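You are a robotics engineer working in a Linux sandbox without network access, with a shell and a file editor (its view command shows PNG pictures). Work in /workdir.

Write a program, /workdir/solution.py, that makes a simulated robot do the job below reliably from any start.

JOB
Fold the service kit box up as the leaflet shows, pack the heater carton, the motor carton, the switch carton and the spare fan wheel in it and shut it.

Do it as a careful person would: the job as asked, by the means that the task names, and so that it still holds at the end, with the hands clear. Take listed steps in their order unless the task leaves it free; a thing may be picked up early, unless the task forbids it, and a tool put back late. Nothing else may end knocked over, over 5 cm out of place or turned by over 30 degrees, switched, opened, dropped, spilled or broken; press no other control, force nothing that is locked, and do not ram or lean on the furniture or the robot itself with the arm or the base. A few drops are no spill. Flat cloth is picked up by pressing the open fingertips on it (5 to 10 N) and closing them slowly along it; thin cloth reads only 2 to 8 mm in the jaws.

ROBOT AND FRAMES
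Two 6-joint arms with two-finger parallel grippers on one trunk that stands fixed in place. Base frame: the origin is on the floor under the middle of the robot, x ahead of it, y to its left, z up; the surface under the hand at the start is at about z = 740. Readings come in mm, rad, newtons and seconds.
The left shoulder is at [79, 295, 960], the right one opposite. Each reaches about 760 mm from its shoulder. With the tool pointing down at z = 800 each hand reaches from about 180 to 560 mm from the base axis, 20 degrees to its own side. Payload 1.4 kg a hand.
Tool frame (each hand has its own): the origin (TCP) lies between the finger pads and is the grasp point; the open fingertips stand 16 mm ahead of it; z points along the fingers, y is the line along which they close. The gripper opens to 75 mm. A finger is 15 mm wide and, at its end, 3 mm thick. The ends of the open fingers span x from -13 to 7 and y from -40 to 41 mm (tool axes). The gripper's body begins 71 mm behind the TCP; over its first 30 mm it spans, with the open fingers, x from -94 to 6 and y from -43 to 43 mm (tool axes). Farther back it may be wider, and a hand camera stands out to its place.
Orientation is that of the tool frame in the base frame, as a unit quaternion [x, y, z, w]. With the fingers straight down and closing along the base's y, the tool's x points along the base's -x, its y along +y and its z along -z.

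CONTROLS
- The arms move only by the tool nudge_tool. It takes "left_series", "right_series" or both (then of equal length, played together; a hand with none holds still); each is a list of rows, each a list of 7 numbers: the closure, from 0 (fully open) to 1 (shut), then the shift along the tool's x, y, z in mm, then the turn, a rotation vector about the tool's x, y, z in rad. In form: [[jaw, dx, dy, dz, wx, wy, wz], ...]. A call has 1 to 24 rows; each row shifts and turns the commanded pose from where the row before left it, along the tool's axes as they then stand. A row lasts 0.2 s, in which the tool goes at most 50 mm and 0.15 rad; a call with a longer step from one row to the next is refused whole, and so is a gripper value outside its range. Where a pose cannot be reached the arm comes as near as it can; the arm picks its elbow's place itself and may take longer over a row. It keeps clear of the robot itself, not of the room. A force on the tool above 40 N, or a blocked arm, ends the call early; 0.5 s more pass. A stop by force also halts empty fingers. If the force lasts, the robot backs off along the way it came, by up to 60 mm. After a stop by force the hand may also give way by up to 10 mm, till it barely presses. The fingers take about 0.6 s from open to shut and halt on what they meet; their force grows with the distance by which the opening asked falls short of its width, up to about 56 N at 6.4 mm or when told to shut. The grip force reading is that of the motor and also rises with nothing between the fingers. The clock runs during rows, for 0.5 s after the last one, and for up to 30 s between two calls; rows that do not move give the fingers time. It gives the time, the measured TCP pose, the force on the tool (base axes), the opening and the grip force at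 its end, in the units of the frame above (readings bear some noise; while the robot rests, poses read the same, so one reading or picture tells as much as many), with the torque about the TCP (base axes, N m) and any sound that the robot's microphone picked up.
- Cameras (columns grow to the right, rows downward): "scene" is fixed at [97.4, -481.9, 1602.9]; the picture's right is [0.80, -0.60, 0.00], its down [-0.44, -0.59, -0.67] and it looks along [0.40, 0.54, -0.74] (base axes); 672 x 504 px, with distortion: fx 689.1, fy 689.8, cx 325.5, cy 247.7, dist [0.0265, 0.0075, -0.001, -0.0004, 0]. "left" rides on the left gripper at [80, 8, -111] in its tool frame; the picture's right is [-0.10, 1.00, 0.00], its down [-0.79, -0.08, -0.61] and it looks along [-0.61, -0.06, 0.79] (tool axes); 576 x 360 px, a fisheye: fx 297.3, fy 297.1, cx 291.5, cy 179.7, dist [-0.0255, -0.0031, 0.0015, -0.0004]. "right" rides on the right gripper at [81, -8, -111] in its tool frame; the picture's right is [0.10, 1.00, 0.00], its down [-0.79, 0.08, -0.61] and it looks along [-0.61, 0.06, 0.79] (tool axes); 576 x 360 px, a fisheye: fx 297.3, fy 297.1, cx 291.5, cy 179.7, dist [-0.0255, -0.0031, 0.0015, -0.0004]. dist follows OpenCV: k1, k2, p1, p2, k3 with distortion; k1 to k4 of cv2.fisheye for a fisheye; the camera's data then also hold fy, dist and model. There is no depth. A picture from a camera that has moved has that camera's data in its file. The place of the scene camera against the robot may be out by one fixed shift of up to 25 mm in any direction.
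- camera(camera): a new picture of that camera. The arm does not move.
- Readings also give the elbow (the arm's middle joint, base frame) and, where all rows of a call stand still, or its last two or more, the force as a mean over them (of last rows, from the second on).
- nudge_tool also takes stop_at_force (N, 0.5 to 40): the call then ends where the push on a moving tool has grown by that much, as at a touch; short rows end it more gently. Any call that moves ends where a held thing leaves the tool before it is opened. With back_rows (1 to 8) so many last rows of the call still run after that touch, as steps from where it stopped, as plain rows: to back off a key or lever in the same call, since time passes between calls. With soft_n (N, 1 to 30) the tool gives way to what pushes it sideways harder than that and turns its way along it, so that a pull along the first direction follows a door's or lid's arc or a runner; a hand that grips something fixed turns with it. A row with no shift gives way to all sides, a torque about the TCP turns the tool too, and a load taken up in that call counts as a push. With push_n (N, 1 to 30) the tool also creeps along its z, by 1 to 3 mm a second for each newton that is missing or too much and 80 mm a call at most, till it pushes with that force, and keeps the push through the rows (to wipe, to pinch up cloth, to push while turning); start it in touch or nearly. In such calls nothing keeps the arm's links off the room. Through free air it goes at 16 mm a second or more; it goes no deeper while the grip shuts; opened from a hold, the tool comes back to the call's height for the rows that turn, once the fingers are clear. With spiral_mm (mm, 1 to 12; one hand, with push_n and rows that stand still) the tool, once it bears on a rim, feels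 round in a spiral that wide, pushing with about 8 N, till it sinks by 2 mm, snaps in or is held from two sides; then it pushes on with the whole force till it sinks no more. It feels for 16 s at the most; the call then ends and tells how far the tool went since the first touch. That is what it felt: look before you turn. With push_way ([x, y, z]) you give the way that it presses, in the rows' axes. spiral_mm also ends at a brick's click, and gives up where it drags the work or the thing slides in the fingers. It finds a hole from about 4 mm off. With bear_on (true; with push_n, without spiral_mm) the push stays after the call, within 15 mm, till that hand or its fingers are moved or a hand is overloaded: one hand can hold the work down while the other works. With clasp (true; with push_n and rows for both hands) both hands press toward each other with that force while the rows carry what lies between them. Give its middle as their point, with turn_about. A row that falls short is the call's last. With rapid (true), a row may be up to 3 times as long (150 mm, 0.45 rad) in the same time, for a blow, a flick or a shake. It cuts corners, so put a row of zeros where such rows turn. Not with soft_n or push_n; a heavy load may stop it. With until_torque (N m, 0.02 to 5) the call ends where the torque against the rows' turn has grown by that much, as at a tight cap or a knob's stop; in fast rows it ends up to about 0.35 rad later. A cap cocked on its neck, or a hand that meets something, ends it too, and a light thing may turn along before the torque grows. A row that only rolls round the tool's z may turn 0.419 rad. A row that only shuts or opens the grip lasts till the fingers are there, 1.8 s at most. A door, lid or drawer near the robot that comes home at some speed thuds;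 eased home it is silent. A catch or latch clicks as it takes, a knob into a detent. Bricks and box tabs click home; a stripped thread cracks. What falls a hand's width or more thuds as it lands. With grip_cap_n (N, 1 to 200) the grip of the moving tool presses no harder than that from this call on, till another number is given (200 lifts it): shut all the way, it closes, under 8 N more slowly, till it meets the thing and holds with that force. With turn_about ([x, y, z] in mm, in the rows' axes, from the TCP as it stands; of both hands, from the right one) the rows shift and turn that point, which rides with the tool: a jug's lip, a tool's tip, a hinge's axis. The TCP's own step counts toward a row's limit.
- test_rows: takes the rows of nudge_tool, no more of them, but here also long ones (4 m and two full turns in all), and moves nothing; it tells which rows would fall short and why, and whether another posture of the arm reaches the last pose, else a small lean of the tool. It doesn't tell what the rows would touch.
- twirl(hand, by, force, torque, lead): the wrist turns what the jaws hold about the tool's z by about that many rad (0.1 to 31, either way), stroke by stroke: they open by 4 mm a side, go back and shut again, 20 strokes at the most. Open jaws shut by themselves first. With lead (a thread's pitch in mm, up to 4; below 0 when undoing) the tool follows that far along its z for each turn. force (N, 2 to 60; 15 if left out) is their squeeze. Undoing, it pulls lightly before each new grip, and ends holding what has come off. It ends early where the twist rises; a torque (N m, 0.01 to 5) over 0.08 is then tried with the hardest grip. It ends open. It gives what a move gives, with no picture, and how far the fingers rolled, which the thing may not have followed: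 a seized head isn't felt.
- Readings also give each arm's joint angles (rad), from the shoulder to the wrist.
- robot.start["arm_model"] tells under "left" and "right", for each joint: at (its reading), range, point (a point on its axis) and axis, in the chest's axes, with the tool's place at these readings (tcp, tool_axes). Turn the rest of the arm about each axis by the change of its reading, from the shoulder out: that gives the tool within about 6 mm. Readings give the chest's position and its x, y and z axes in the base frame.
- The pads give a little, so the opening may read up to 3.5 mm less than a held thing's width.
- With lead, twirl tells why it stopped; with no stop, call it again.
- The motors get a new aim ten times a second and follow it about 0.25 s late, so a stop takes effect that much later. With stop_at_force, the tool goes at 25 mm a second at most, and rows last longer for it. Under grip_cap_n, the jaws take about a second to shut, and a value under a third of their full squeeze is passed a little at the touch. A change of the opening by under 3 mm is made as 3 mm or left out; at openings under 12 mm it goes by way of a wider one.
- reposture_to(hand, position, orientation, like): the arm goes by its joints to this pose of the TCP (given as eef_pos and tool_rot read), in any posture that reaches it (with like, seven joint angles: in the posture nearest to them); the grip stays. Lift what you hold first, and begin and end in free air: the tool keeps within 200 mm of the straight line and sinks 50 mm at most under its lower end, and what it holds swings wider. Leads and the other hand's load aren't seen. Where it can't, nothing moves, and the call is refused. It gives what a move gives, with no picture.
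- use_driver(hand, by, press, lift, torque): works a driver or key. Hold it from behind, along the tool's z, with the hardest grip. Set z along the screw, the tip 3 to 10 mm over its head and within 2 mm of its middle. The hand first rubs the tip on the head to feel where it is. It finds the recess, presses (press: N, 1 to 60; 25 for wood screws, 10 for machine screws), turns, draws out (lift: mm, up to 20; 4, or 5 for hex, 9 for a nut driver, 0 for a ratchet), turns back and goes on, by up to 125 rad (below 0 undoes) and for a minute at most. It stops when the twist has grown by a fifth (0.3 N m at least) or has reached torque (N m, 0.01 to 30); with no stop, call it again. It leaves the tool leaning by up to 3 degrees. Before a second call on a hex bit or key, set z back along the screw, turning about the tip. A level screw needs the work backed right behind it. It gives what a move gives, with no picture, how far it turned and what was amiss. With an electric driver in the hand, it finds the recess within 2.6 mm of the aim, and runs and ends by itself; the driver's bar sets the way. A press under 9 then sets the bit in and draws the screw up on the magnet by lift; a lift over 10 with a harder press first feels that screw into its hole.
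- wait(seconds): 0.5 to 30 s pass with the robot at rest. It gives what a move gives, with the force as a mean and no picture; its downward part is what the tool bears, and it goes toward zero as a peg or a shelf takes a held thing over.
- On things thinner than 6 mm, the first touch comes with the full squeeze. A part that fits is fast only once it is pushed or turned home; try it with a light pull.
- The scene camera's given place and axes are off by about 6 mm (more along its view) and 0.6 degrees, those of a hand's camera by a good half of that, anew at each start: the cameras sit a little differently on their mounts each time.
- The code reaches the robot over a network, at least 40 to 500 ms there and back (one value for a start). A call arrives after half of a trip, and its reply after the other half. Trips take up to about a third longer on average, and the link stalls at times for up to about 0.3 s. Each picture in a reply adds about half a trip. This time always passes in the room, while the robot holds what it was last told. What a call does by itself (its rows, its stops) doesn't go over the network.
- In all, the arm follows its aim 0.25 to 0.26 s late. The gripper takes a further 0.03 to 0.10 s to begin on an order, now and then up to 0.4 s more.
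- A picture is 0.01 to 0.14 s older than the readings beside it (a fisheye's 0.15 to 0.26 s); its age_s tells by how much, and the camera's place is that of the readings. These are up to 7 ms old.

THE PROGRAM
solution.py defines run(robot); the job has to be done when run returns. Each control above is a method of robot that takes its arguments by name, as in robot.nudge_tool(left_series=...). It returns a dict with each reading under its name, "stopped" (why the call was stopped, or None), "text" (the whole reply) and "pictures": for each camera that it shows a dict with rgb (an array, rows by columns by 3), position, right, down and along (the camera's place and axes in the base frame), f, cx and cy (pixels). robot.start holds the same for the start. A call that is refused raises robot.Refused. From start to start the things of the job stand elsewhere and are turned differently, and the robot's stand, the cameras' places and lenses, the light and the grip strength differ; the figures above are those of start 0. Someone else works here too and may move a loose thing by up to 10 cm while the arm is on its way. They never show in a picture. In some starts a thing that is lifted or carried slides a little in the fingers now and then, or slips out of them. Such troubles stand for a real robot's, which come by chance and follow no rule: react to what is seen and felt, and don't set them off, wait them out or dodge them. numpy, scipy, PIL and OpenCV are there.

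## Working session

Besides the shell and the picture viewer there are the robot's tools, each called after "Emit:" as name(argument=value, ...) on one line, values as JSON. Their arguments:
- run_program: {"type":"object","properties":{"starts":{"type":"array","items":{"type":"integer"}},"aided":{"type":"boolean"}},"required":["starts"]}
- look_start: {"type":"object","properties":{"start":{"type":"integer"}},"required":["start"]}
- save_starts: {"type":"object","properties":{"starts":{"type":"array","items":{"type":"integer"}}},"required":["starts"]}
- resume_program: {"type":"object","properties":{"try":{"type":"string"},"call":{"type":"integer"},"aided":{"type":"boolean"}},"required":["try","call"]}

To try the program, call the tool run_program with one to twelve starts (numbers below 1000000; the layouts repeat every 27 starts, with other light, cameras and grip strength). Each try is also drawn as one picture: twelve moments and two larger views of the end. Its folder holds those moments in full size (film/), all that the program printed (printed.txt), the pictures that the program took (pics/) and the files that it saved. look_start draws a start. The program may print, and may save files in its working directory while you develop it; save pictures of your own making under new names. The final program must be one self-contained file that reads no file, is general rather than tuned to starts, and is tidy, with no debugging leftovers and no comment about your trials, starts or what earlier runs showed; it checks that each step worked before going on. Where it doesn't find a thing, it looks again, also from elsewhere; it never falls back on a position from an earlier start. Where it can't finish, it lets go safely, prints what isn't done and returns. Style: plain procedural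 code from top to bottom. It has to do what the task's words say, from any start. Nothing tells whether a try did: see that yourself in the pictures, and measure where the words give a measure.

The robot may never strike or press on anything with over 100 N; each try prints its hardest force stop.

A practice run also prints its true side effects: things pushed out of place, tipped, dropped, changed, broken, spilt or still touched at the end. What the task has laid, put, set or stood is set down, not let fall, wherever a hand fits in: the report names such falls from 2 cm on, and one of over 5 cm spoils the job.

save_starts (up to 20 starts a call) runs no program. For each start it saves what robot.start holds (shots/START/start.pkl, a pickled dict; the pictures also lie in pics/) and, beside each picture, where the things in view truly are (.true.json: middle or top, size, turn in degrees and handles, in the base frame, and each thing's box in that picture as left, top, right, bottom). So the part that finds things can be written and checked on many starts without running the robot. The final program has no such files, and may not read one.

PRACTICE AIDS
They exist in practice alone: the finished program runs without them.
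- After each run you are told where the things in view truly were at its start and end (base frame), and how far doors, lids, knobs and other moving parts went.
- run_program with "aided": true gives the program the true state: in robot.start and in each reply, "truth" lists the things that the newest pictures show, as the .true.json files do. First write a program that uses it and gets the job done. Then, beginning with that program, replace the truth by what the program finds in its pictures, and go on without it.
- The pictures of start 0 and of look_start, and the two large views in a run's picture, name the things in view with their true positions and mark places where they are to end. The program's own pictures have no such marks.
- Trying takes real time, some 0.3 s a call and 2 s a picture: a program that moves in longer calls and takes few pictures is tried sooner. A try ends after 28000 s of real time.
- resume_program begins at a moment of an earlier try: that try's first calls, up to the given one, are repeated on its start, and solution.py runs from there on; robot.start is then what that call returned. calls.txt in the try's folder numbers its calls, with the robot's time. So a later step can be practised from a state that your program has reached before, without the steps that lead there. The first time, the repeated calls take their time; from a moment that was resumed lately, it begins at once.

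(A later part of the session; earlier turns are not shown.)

```bash
cd /workdir; cat dev/lib.py dev/cam.py dev/vis0.py; cat dev/mk.sh dev/off.py dev/lg.sh
```

```text
import json, os, re
from scipy.optimize import least_squares
class S: pass
HANDS=('left','right'); UP=np.array([0,0,1.]); EX=np.array([1.,0,0]); EY=np.array([0,1.,0]); TABLE=740.
def log(*a): print(*a,file=S.log); S.log.flush()
def keep(r):
    if r.get('truth') is not None: S.truth={t['name'].replace('service kit box ',''):t for t in r['truth']}
def read(h): return np.array(S.r[h+'_eef_pos'],float),Ro.from_quat(S.r[h+'_tool_rot']).as_matrix()
def true_of(h,q,cal):
    p,R=fk(h,q+cal[:6])[:2]; return p+cal[6:],R
def now(h): return true_of(h,ik(h,*read(h))[0],S.cal[h])
def joints(h,p,R): return ik(h,p-S.cal[h][6:],R)[0]-S.cal[h][:6]
def opening(h): return S.r[h+'_opening']
def short(n): return ''.join(w[0] for w in n.split())+(n[-2] if n.endswith('wall') else '')
def status(tag):
    b=S.truth.get('service kit box',{})
    ang=' '.join(f"{short(n)}={t['now']:.0f}" for n,t in S.truth.items() if 'now' in t and abs(t['now'])>0.6 and abs(t['now']-S.shown.get(n,0))>.6)
    S.shown.update({n:t['now'] for n,t in S.truth.items() if 'now' in t and abs(t['now']-S.shown.get(n,0))>.6})
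    o,B=S.box
    hs=' '.join(f"{h[0]}:{np.round(B.T@(now(h)[0]+16*now(h)[1][:,2]-o)).astype(int).tolist()} e{np.round(B.T@(now(h)[0]-S.want[h][0])).astype(int).tolist()} F{np.round(B.T@S.r[h+'_force']).astype(int).tolist()} o{opening(h):.0f} g{S.r[h+'_finger_force']:.0f}" for h in S.show).replace(', ',',')
    bx=f"{' '.join(str(int(x)) for x in b.get('centre',[]))} y{b.get('yaw',0):.0f} t{b.get('tilt')}"
    ex=[l for l in S.r['text'].split('\n') if not l.startswith(('time_s','left_','right_','chest','left joints allow','right joints allow','stopped in row','stops so far'))]
    log(f"#{S.n} {tag} {hs} | {bx if bx!=S.bx else ''} {ang}"+(f" STOP {S.r['stopped'][:160]}" if S.r['stopped'] else '')+''.join('\n      >> '+l for l in ex)); S.bx=bx
def call(name,**kw):
    r=getattr(S.robot,name)(**kw); S.n+=1; keep(r)
    if name not in('camera','test_rows'): S.r=r
    return r
def way(p,R,w=None,F=None,at=None): return (np.array(p,float),R,w,F,at)
def inbox(p,R,w=None,F=None,at=None):
    o,B=S.box; return way(o+B@p,B@R,w,None if F is None else B@F,None if at is None else o+B@at)
def command(h,t):
    p,R,w,F,at=t; q=joints(h,p,R)
    if F is not None:
        at=p+16*R[:,2] if at is None else at
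        q=q+jac(h,q+S.cal[h][:6],at-S.cal[h][6:]).T@np.r_[F[:3],F[3:] if len(F)>3 else (0,0,0)]/KP
    return fk(h,q)[:2]
def move(tag='',step=25,turn=0.12,again=2,**kw):
    ways={h:kw.pop(h) for h in HANDS if h in kw}
    ways={h:([w] if isinstance(w,tuple) else w) for h,w in ways.items()}
    m=max(len(w) for w in ways.values()); rows={h:[] for h in ways}; poses={h:[] for h in ways}
    cur={h:(*S.cmd[h],S.jaw[h]) for h in ways}
    for i in range(m):
        seg={}; n=1
        for h,w in ways.items():
            t=w[min(i,len(w)-1)]; p,R,j=cur[h]; S.want[h]=t
            t=(*command(h,t),j if t[2] is None else float(np.clip(1-t[2]/75,0,1)))
            v=Ro.from_matrix(R.T@t[1]).as_rotvec(); seg[h]=(t,v)
            n=max(n,int(np.ceil(np.linalg.norm(t[0]-p)/step-1e-6)),int(np.ceil(np.linalg.norm(v)/turn-1e-6)))
        for h,(t,v) in seg.items():
            p,R,j=cur[h]; Rk=R
            for k in range(1,n+1):
                rows[h].append([float(x) for x in (np.clip(j+(t[2]-j)*k/n,0,1),*(Rk.T@(t[0]-p)/n),*(v/n))]); Rk=R@Ro.from_rotvec(v*k/n).as_matrix()
                poses[h].append((p+(t[0]-p)*k/n,Rk))
            cur[h]=t
    for h in ways:
        mg=min(margin(h,*q) for q in poses[h])
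        if mg<0.02: log('   MARGIN',tag,h,round(mg,2),np.round(ik(h,*min(poses[h],key=lambda q:margin(h,*q)))[0],2))
    N=len(next(iter(rows.values())))
    for a in range(0,N,24):
        r=call('nudge_tool',**{h+'_series':rows[h][a:a+24] for h in ways},**kw)
        for h in ways:
            e=min(a+24,N)-1; S.cmd[h]=poses[h][e]; S.jaw[h]=rows[h][e][0]
        if r['stopped'] or 'out of reach' in r['text']:
            status(tag)
            if not r['stopped']:
                k=a+int(re.search(r'row (\d+)',r['text'][r['text'].index('out of reach'):])[1])-1
                for h in ways: S.cmd[h]=poses[h][k]; S.want[h]=way(*now(h)); S.dirty.add(h)
                return
            if not again: dump(); raise RuntimeError('stopped')
            for h in HANDS: S.cmd[h]=read(h)
            S.dirty=set(HANDS)
            return move(tag+'+',step,turn,again-1,**{h:[S.want[h]]*2 for h in HANDS},**kw)
    status(tag)
def resync(h):
    if h in S.dirty:
        S.dirty.discard(h); p,R=S.cmd[h]; call('reposture_to',hand=h,position=p.tolist(),orientation=Ro.from_matrix(R).as_quat().tolist()); status('resync')
def swing(tag,step=40,**ways):
    out={}
    for h in ways: resync(h)
    for h,t in ways.items():
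        q0=joints(h,*S.want[h][:2]); q1=joints(h,*t[:2]); out[h]=[way(*true_of(h,q0+(q1-q0)*k/6,S.cal[h]),t[2]) for k in range(1,7)]
    move(tag,step=step,turn=.145,**out)
def wait(s=0.5,tag='wait'): call('wait',seconds=s); status(tag)
def pic(c): return call('camera',camera=c)['pictures'][c]
KEEP=('cal','mount','cmd','jaw','want','box','ang','n','shown','F','K','items','dirty','tipped')
def dump(name=None):
    pickle.dump({k:getattr(S,k,None) for k in KEEP},open(f'state_{name or S.n}.pkl','wb')); log('   DUMP',name,S.n)
def begin(robot,state=None):
    S.robot=robot; S.r=robot.start; S.log=open('log.txt','w'); S.n=0; S.truth={}; S.show=HANDS; S.shown={}; S.dirty=set(); S.tipped=False; S.bx=''; keep(S.r)
    if state:
        for k,v in pickle.loads(state).items(): setattr(S,k,v)
        S.dirty=S.dirty or set()
        return
    S.cal={h:np.zeros(9) for h in HANDS}; S.cmd={h:read(h) for h in HANDS}; S.jaw={h:0. for h in HANDS}; S.want={h:way(*read(h)) for h in HANDS}; S.mount={}; S.ang={}
    for h in HANDS:
        R,p,q=calibrate(h,robot.start['pictures'][h]); S.mount[h]=(R,p); log(h,np.round(p-MOUNT[h][1],1),round(q,2))
    b=S.truth['service kit box']; S.box=(np.array([*b['centre'][:2],TABLE]),rot(UP,b['yaw']))
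def look(h,skip=(),ranges=(25,12,6,3,3)):
    c=pic(h); o,B=S.box; Rm,pm=S.mount[h]; p,R=now(h)
    Rc,pc,good,r=flatfit(c,B.T@R@Rm,B.T@(p+R@pm-o),outline(skip=skip),ranges)
    Rb=Rc@Rm.T; pb=pc-Rb@pm; B=R@Rb.T; S.box=(p-B@pb,B); w=opening(h)/2
    log('   look',h[0],good.sum(),round(np.median(abs(r[good])),2),'tips',*[np.round(pb+Rb@[0,s*w,16],1).tolist() for s in (1,-1)],'box',np.round(S.box[0],1),np.round(np.degrees(B[:2,2]),1),round(np.degrees(np.arctan2(B[1,0],B[0,0])),1))
    return pb,Rb
def home(h,w=75): return way([300,330*SIDE[h],930],frame(-UP,-EX),w)
def pointing(h,p,lean,side=0,roll=0):
    rad=unit([p[0]-60,p[1]-300*SIDE[h],0]); return frame(-UP+rad*np.tan(np.radians(lean))+np.cross(UP,rad)*np.tan(np.radians(side)),rot(UP,roll)@-rad)
def calibrate_arms():
    seen=[]; o0,B0=S.box
    swing('home',left=home('left'),right=home('right'))
    for h in HANDS:
        S.show=(h,); mid=o0+B0@[0,55,0]
        for lean,side,roll,z in ((10,0,0,150),(30,25,-60,100),(5,-25,60,100),(35,-10,20,70)):
            p=mid+[0,50*SIDE[h],z]; R=pointing(h,p,lean,side*SIDE[h],roll*SIDE[h])
            while margin(h,p,R)<.15: p=p-unit([p[0]-60,p[1]-300*SIDE[h],0])*10
            swing('cal',**{h:way(p,R)}); seen.append((h,ik(h,*read(h))[0],*look(h)))
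        swing('home',**{h:home(h)})
    def res(x):
        o=o0+[x[0],x[1],0]; B=Ro.from_rotvec(UP*x[2]).as_matrix()@B0; r=[x[3:]/np.tile([.02,.02,.02,.05,.05,.05,12,12,5],2)]
        for h,q,pb,Rb in seen:
            p,R=true_of(h,q,x[3:].reshape(2,9)[HANDS.index(h)]); r+=[(o+B@pb-p)/1.,Ro.from_matrix(B@Rb@R.T).as_rotvec()/.005]
        for h,cal in zip(HANDS,x[3:].reshape(2,9)):
            p,R=home(h)[:2]; r.append((true_of(h,ik(h,p,R)[0],cal)[0]-p)/5)
        return np.concatenate(r)
    s=least_squares(res,np.zeros(21),x_scale='jac'); x=s.x
    S.cal=dict(zip(HANDS,x[3:].reshape(2,9))); S.box=(o0+[x[0],x[1],0],Ro.from_rotvec(UP*x[2]).as_matrix()@B0)
    for h in HANDS: S.want[h]=way(*true_of(h,ik(h,*S.cmd[h])[0],S.cal[h])); log(h,np.round(np.degrees(S.cal[h][:6]),1),np.round(S.cal[h][6:],1))
    log('cal rms',round(np.sqrt(np.mean(s.fun[18:]**2)),2),np.round(x[:3],2))
def tip(p,R,w=None,F=None): return way(np.asarray(p,float)-16*R[:,2],R,w,F)
def tip_now(h): p,R=now(h); return p+16*R[:,2]
def drag(o1,yaw1):
    o,B=S.box; yaw0=np.degrees(np.arctan2(B[1,0],B[0,0])); d=(yaw1-yaw0+180)%360-180
    spots={S.F:np.array([0,-45,3.]),S.K:np.array([0,165,3.])}; S.show=HANDS
    def spot(h,t,z=0):
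        p=o+(o1-o)*t+rot(UP,yaw0+d*t+1e-9)@spots[h]; p[2]=TABLE+3+z; return p
    at=lambda h,p,P=0,shift=0:tip(p+shift,pointing(h,p,25),0,-UP*P)
    swing('over',**{h:at(h,spot(h,0,70)) for h in HANDS}); move('down',**{h:at(h,spot(h,0,14)) for h in HANDS})
    move('press',step=4,**{h:[at(h,spot(h,0,0)),at(h,spot(h,0,0),5)] for h in HANDS})
    for h in HANDS: spots[h]=rot(UP,-yaw0+1e-9)@(tip_now(h)-o)
    n=int(max(np.linalg.norm(o1-o),abs(d)*2)/20)+1
    move('drag',step=8,**{h:[at(h,spot(h,k/n),5) for k in range(1,n+1)] for h in HANDS}); shift={h:np.zeros(3) for h in HANDS}
    for i in range(4):
        e={h:(spot(h,1)-tip_now(h))*[1,1,0] for h in HANDS}
        if max(map(np.linalg.norm,e.values()))<4: break
        for h in HANDS: shift[h]+=e[h]
        move('more',step=6,**{h:at(h,spot(h,1),5,shift[h]) for h in HANDS})
    move('lift',step=8,**{h:[at(h,tip_now(h),5),at(h,tip_now(h)),at(h,tip_now(h)+UP*15)] for h in HANDS})
    move('up',**{h:at(h,tip_now(h)+UP*70) for h in HANDS})
    S.box=(o1,rot(UP,yaw1))
def hinge(name):
    _,pt,ax,poly=PANELS[name]; ax=np.array([*ax,0.]); out=np.cross(UP,ax)
    return np.array([*pt,1.5]),ax,out,max(np.array([[*q,0] for q in poly])@out)-np.array([*pt,0])@out-3*(name=="inner")

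def passable(*jobs):
    """jobs: (hand, ways), done one after the other"""
    rows={h:[] for h in HANDS}; cur=dict(S.cmd)
    for h,ways in jobs:
        q0=joints(h,*S.want[h][:2]); q1=joints(h,*ways[0][:2])
        for p,R in [command(h,way(*true_of(h,q0+(q1-q0)*k,S.cal[h]))) for k in (.33,.66)]+[command(h,t) for t in ways]:
            rows[h].append([.5,*map(float,cur[h][1].T@(p-cur[h][0])),*map(float,Ro.from_matrix(cur[h][1].T@R).as_rotvec())]); rows[other(h)].append([.5]+[0.]*6); cur[h]=(p,R)
    text=call('test_rows',**{h+'_series':rows[h] for h in HANDS})['text']
    if 'fall short' in text: log('     no:',text[:150])
    return 'fall short' not in text
def choose(options):
    return next((o for o in options[:12] if passable(o[1:3])),options[0])
import numpy as np, cv2, json, pickle
def load(path):
    c=json.load(open(path[:-4]+'.json')); c['rgb']=cv2.imread(path)[:,:,::-1].copy()
    for k in ('position','right','down','along','dist'): c[k]=np.array(c[k],float)
    return c
def cam_R(c):
    R=np.array([c['right'],c['down'],c['along']],float).T
    u,_,v=np.linalg.svd(R); return u@v
def lens(c,q):
    d=c['dist']
    if c['model']=='fisheye':
        r=np.hypot(q[...,0],q[...,1])+1e-9; t=np.arctan2(r,q[...,2]); t2=t*t
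        s=t*(1+t2*(d[0]+t2*(d[1]+t2*(d[2]+t2*d[3]))))/r
        x,y=q[...,0]*s,q[...,1]*s
    else:
        z=np.maximum(q[...,2],1e-3); a,b=q[...,0]/z,q[...,1]/z; r2=a*a+b*b
        k=1+r2*(d[0]+r2*(d[1]+r2*d[4]))
        x=a*k+2*d[2]*a*b+d[3]*(r2+2*a*a); y=b*k+d[2]*(r2+2*b*b)+2*d[3]*a*b
    return np.stack([c['cx']+c['f']*x,c['cy']+c['fy']*y],-1)
def project(c,P): return lens(c,(np.asarray(P,float)-c['position'])@cam_R(c))
def rays_cam(c,uv):
    uv=np.asarray(uv,float).reshape(-1,1,2); K=np.array([[c['f'],0,c['cx']],[0,c['fy'],c['cy']],[0,0,1]])
    if c['model']=='fisheye':
        x=(uv[:,0,0]-c['cx'])/c['f']; y=(uv[:,0,1]-c['cy'])/c['fy']; td=np.hypot(x,y)+1e-9; t=td.copy(); d=c['dist']
        for _ in range(8):
            t2=t*t; t=td/(1+t2*(d[0]+t2*(d[1]+t2*(d[2]+t2*d[3]))))
        return np.stack([x/td*np.sin(t),y/td*np.sin(t),np.cos(t)],-1)
    n=cv2.undistortPoints(uv,K,c['dist'])[:,0]; q=np.c_[n,np.ones(len(n))]; return q/np.linalg.norm(q,axis=1)[:,None]
def on_plane(c,uv,z):
    d=rays_cam(c,uv)@cam_R(c).T; return c['position']+d*((z-c['position'][2])/d[:,2])[:,None]
def rectify(c,o,yaw,xr,yr,s=3,z=743):
    X,Y=np.meshgrid(np.arange(xr[0],xr[1],1/s),np.arange(yr[1],yr[0],-1/s))
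    a=np.radians(yaw); P=np.stack([o[0]+np.cos(a)*X-np.sin(a)*Y,o[1]+np.sin(a)*X+np.cos(a)*Y,X*0+z],-1)
    uv=project(c,P).astype(np.float32)
    return cv2.remap(c['rgb'],uv[...,0],uv[...,1],cv2.INTER_CUBIC)
def save(p,im): cv2.imwrite(p,np.ascontiguousarray(im[:,:,::-1]))
from scipy.ndimage import map_coordinates, gaussian_filter
MOUNT={'left':(np.array([[-0.0974,0.9952,0.0003],[-0.787,-0.0769,-0.6121],[-0.6092,-0.0598,0.7907]]).T,np.array([80.3,7.9,-110.6])),
 'right':(np.array([[0.0975,0.9952,0.0004],[-0.7867,0.0773,-0.6125],[-0.6096,0.0595,0.7905]]).T,np.array([80.5,-7.8,-111.6]))}
def finger_model():
    Z=np.array([15.,14,12,10,8,6,4,2,0,-3,-6,-10,-14,-18,-22,-26,-30,-35,-40,-45])
    T=np.array([2.4,2.6,3.0,3.3,3.7,4.0,4.4,4.7,5.1,5.6,6.2,6.9,8.4,10.1,11.8,13.4,15.1,17.2,19.3,21.3])
    T=(37.5+T)*(1+2.8/(148+(Z-16)*.79))-37.5
    ZF=np.array([10.,6,2,-2,-6,-10,-15,-20,-25,-30,-35,-40]); XF=np.array([-13.6,-16.9,-20.2,-22.7,-25.2,-27.7,-30.7,-34.0,-37.0,-40.1,-44.6,-48.1])+2.5
    P=[];Tn=[];N=[]
    for sg in (1,-1):
        for i,z in enumerate(Z): P.append([5,sg*(37.5+T[i]),z]); Tn.append([0,sg*np.gradient(T,Z)[i],1]); N.append([0,sg,0])
        for i,z in enumerate(ZF): P.append([XF[i],sg*37.5,z]); Tn.append([np.gradient(XF,ZF)[i],0,1]); N.append([-1,0,0])
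        for k in (1.4,1.7,2.): P.append([5,sg*(37.5+k),16]); Tn.append([0,1,0]); N.append([0,0,1])
    return np.array(P),np.array(Tn),np.array(N)
def calibrate(h,c):
    R0,p0=MOUNT[h]; R0=Ro.from_matrix(R0).as_matrix()
    P,Tn,N=finger_model(); im=c['rgb'].astype(np.float32); g=gaussian_filter(np.log(im.max(2)+10),0.6); lin=gaussian_filter(im.max(2),.5)
    f=lambda x,X:lens(c,(X-p0-x[3:])@(Ro.from_rotvec(x[:3]).as_matrix()@R0))
    def normals(x):
        u=f(x,P); t=f(x,P+Tn*.1)-u; n=np.c_[t[:,1],-t[:,0]]; n/=np.linalg.norm(n,axis=1)[:,None]; n*=np.sign(((f(x,P+N*.1)-u)*n).sum(1))[:,None]; return u,n
    best=-1e9; n=normals(np.zeros(6))[1]
    for a in np.arange(-12,12.1,1.5):
      for b in np.arange(-12,12.1,1.5):
        for d in (-6,0,6):
            y=np.r_[0,0,0,R0@[a,b,d]]; u=lens(c,(P-p0-y[3:])@R0); S=lambda q:map_coordinates(g,q.T[::-1],order=1)
            sc=np.clip(S(u+2.5*n)-S(u-2*n),-.5,.5).sum()
            if sc>best: best,x=sc,y
    for rg in (6,3,2):
        u,n=normals(x); s=np.arange(-rg,rg+.01,.1); smp=lambda d:map_coordinates(lin,[(u[:,1,None]+n[:,1,None]*(s+d)),(u[:,0,None]+n[:,0,None]*(s+d))],order=1)
        sc=smp(.75)-smp(-.75); k=sc.argmax(1); good=(sc.max(1)>12)&(k>0)&(k<len(s)-1); tg=u+n*s[k][:,None]
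        for it in range(4):
            r=((f(x,P)-tg)*n).sum(1); J=np.array([(((f(x+e,P)-tg)*n).sum(1)-r)/e.sum() for e in np.diag([1e-4]*3+[1e-2]*3)]).T
            w=good/(1+(r/(rg/4))**2)/.4**2; L=np.diag([1/.005**2]*3+[1/3.**2]*3)
            x=x-np.linalg.solve(J.T@(J*w[:,None])+L,J.T@(w*r)+L@x)
    return Ro.from_rotvec(x[:3]).as_matrix()@R0,p0+x[3:],(good&(abs(r)<1)).mean()
def outline(step=4,skip=()):
    P=[];N=[]
    polys=[np.array(v[3],np.float32) for v in PANELS.values()]
    for name,poly in list(zip(PANELS,polys))+[('slot',np.array(s,np.float32)) for s in SLOTS]:
        if name in skip: continue
        for a,b in zip(poly,np.roll(poly,-1,0)):
            L=np.linalg.norm(b-a)
            if L<8: continue
            n=np.array([b[1]-a[1],a[0]-b[0]])/L
            for t in (np.arange(int(L/step))+0.5)/int(L/step):
                p=a+(b-a)*t
                if name!='slot' and any(cv2.pointPolygonTest(q,tuple(map(float,p+n*d)),False)>=0 for q in polys for d in (1,4)): continue
                P.append([*p,3]);N.append([*n,0])
    return np.array(P,float),np.array(N,float)
def flatfit(c,Rc,pc,PN,ranges=(25,12,6,3,3)):
    P0,N=PN
    im=c['rgb'].astype(np.float32); g=gaussian_filter(im[...,0],0.6); ok=gaussian_filter(im[...,0]-im[...,2]*1.15,1)
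    for rg in ranges:
        P=P0.copy(); P[((pc-P)*N).sum(1)>0,2]=1.5
        f=lambda R,p,X:lens(c,(X-p)@R)
        u=f(Rc,pc,P); t=f(Rc,pc,P+np.cross(N,[0,0,1]))-u; n=np.c_[t[:,1],-t[:,0]]; n/=np.linalg.norm(n,axis=1)[:,None]; n*=np.sign(((f(Rc,pc,P+N)-u)*n).sum(1))[:,None]
        s=np.arange(-rg,rg+.01,.25); smp=lambda I,d:map_coordinates(I,[(u[:,1,None]+n[:,1,None]*(s+d)),(u[:,0,None]+n[:,0,None]*(s+d))],order=1,cval=0)
        sc=(smp(g,-.75)-smp(g,.75))*(smp(ok,-2.5)>20)*(smp(g,2.5)>0)
        k=sc.argmax(1); d=s[k]; good=(sc.max(1)>20)&(k>0)&(k<len(s)-1)&(smp(im[...,1]-im[...,0],4)[np.arange(len(k)),k]>10)
        tg=u+n*d[:,None]
        for it in range(5):
            r=((f(Rc,pc,P)-tg)*n).sum(1); J=[]
            for j in range(6):
                e=np.zeros(6); e[j]=1e-3 if j<3 else 1e-1
                J.append((((f(Ro.from_rotvec(e[:3]).as_matrix()@Rc,pc+e[3:],P)-tg)*n).sum(1)-r)/e[j])
            J=np.array(J).T; w=good/(1+(r/(rg/4))**2)
            x=-np.linalg.solve(J.T@(J*w[:,None])+np.diag([100]*3+[.01]*3),J.T@(w*r)); Rc=Ro.from_rotvec(x[:3]).as_matrix()@Rc; pc=pc+x[3:]
    return Rc,pc,good,r
KP=np.array([80,80,80,10,10,10.])
#!/bin/bash
# mk.sh exp.py [RUN state]  : builds solution.py; with RUN and state name embeds that state for resume_program
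cd /workdir; cat dev/kin.py dev/cam.py dev/box.py dev/vis0.py dev/lib.py dev/geo.py dev/ops.py > solution.py
if [ -n "$2" ]; then python3 - $2 $3 >> solution.py <<'P'
import sys,glob,pickle
d=glob.glob(f'runs/{int(sys.argv[1]):03d}_*')[0]; b=open(f'{d}/state_{sys.argv[2]}.pkl','rb').read(); print('STATE=',repr(b)); print(d[5:],'call',pickle.loads(b)['n'],file=sys.stderr)
P
else echo "STATE=None" >> solution.py; fi
cat $1 >> solution.py; python3 -c "import ast;ast.parse(open('solution.py').read())"
import pickle,glob,sys
for f in ('kin','cam','box','vis0','lib','geo','ops'): exec(open(f'/workdir/dev/{f}.py').read())
S.cal={h:np.zeros(9) for h in HANDS}; S.ang={}; S.tipped=False
def setbox(x,y,yaw): S.box=(np.array([x,y,TABLE]),rot(UP,yaw))
def things(k):
    t=json.load(open(f'/workdir/shots/{k}/pics/000_scene.true.json')); return {x['name']:x for x in t.get('things',t)}
def why(h,t):
    q,res,J=ik(h,*t[:2]); m=np.minimum(q-LO,HI-q); d={**{f'j{i+1}':v for i,v in enumerate(m)},'far':res/100,'body':(min(J[2][0],J[3][0])-165)/200,'table':(hand_points(t)[HAND[:,2]<-45,2].min()-TABLE)/100}
    k=min(d,key=d.get); return f'{k}={d[k]:.2f}'
#!/bin/bash
cat /workdir/runs/$(ls /workdir/runs | tail -1)/log.txt | grep -v -e ' near ' -e ' home ' | awk '{ if ($2 ~ /^[lr]:/) {sub(/.*\|/,"        |"); if (length($0)>12) print} else print }'
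```

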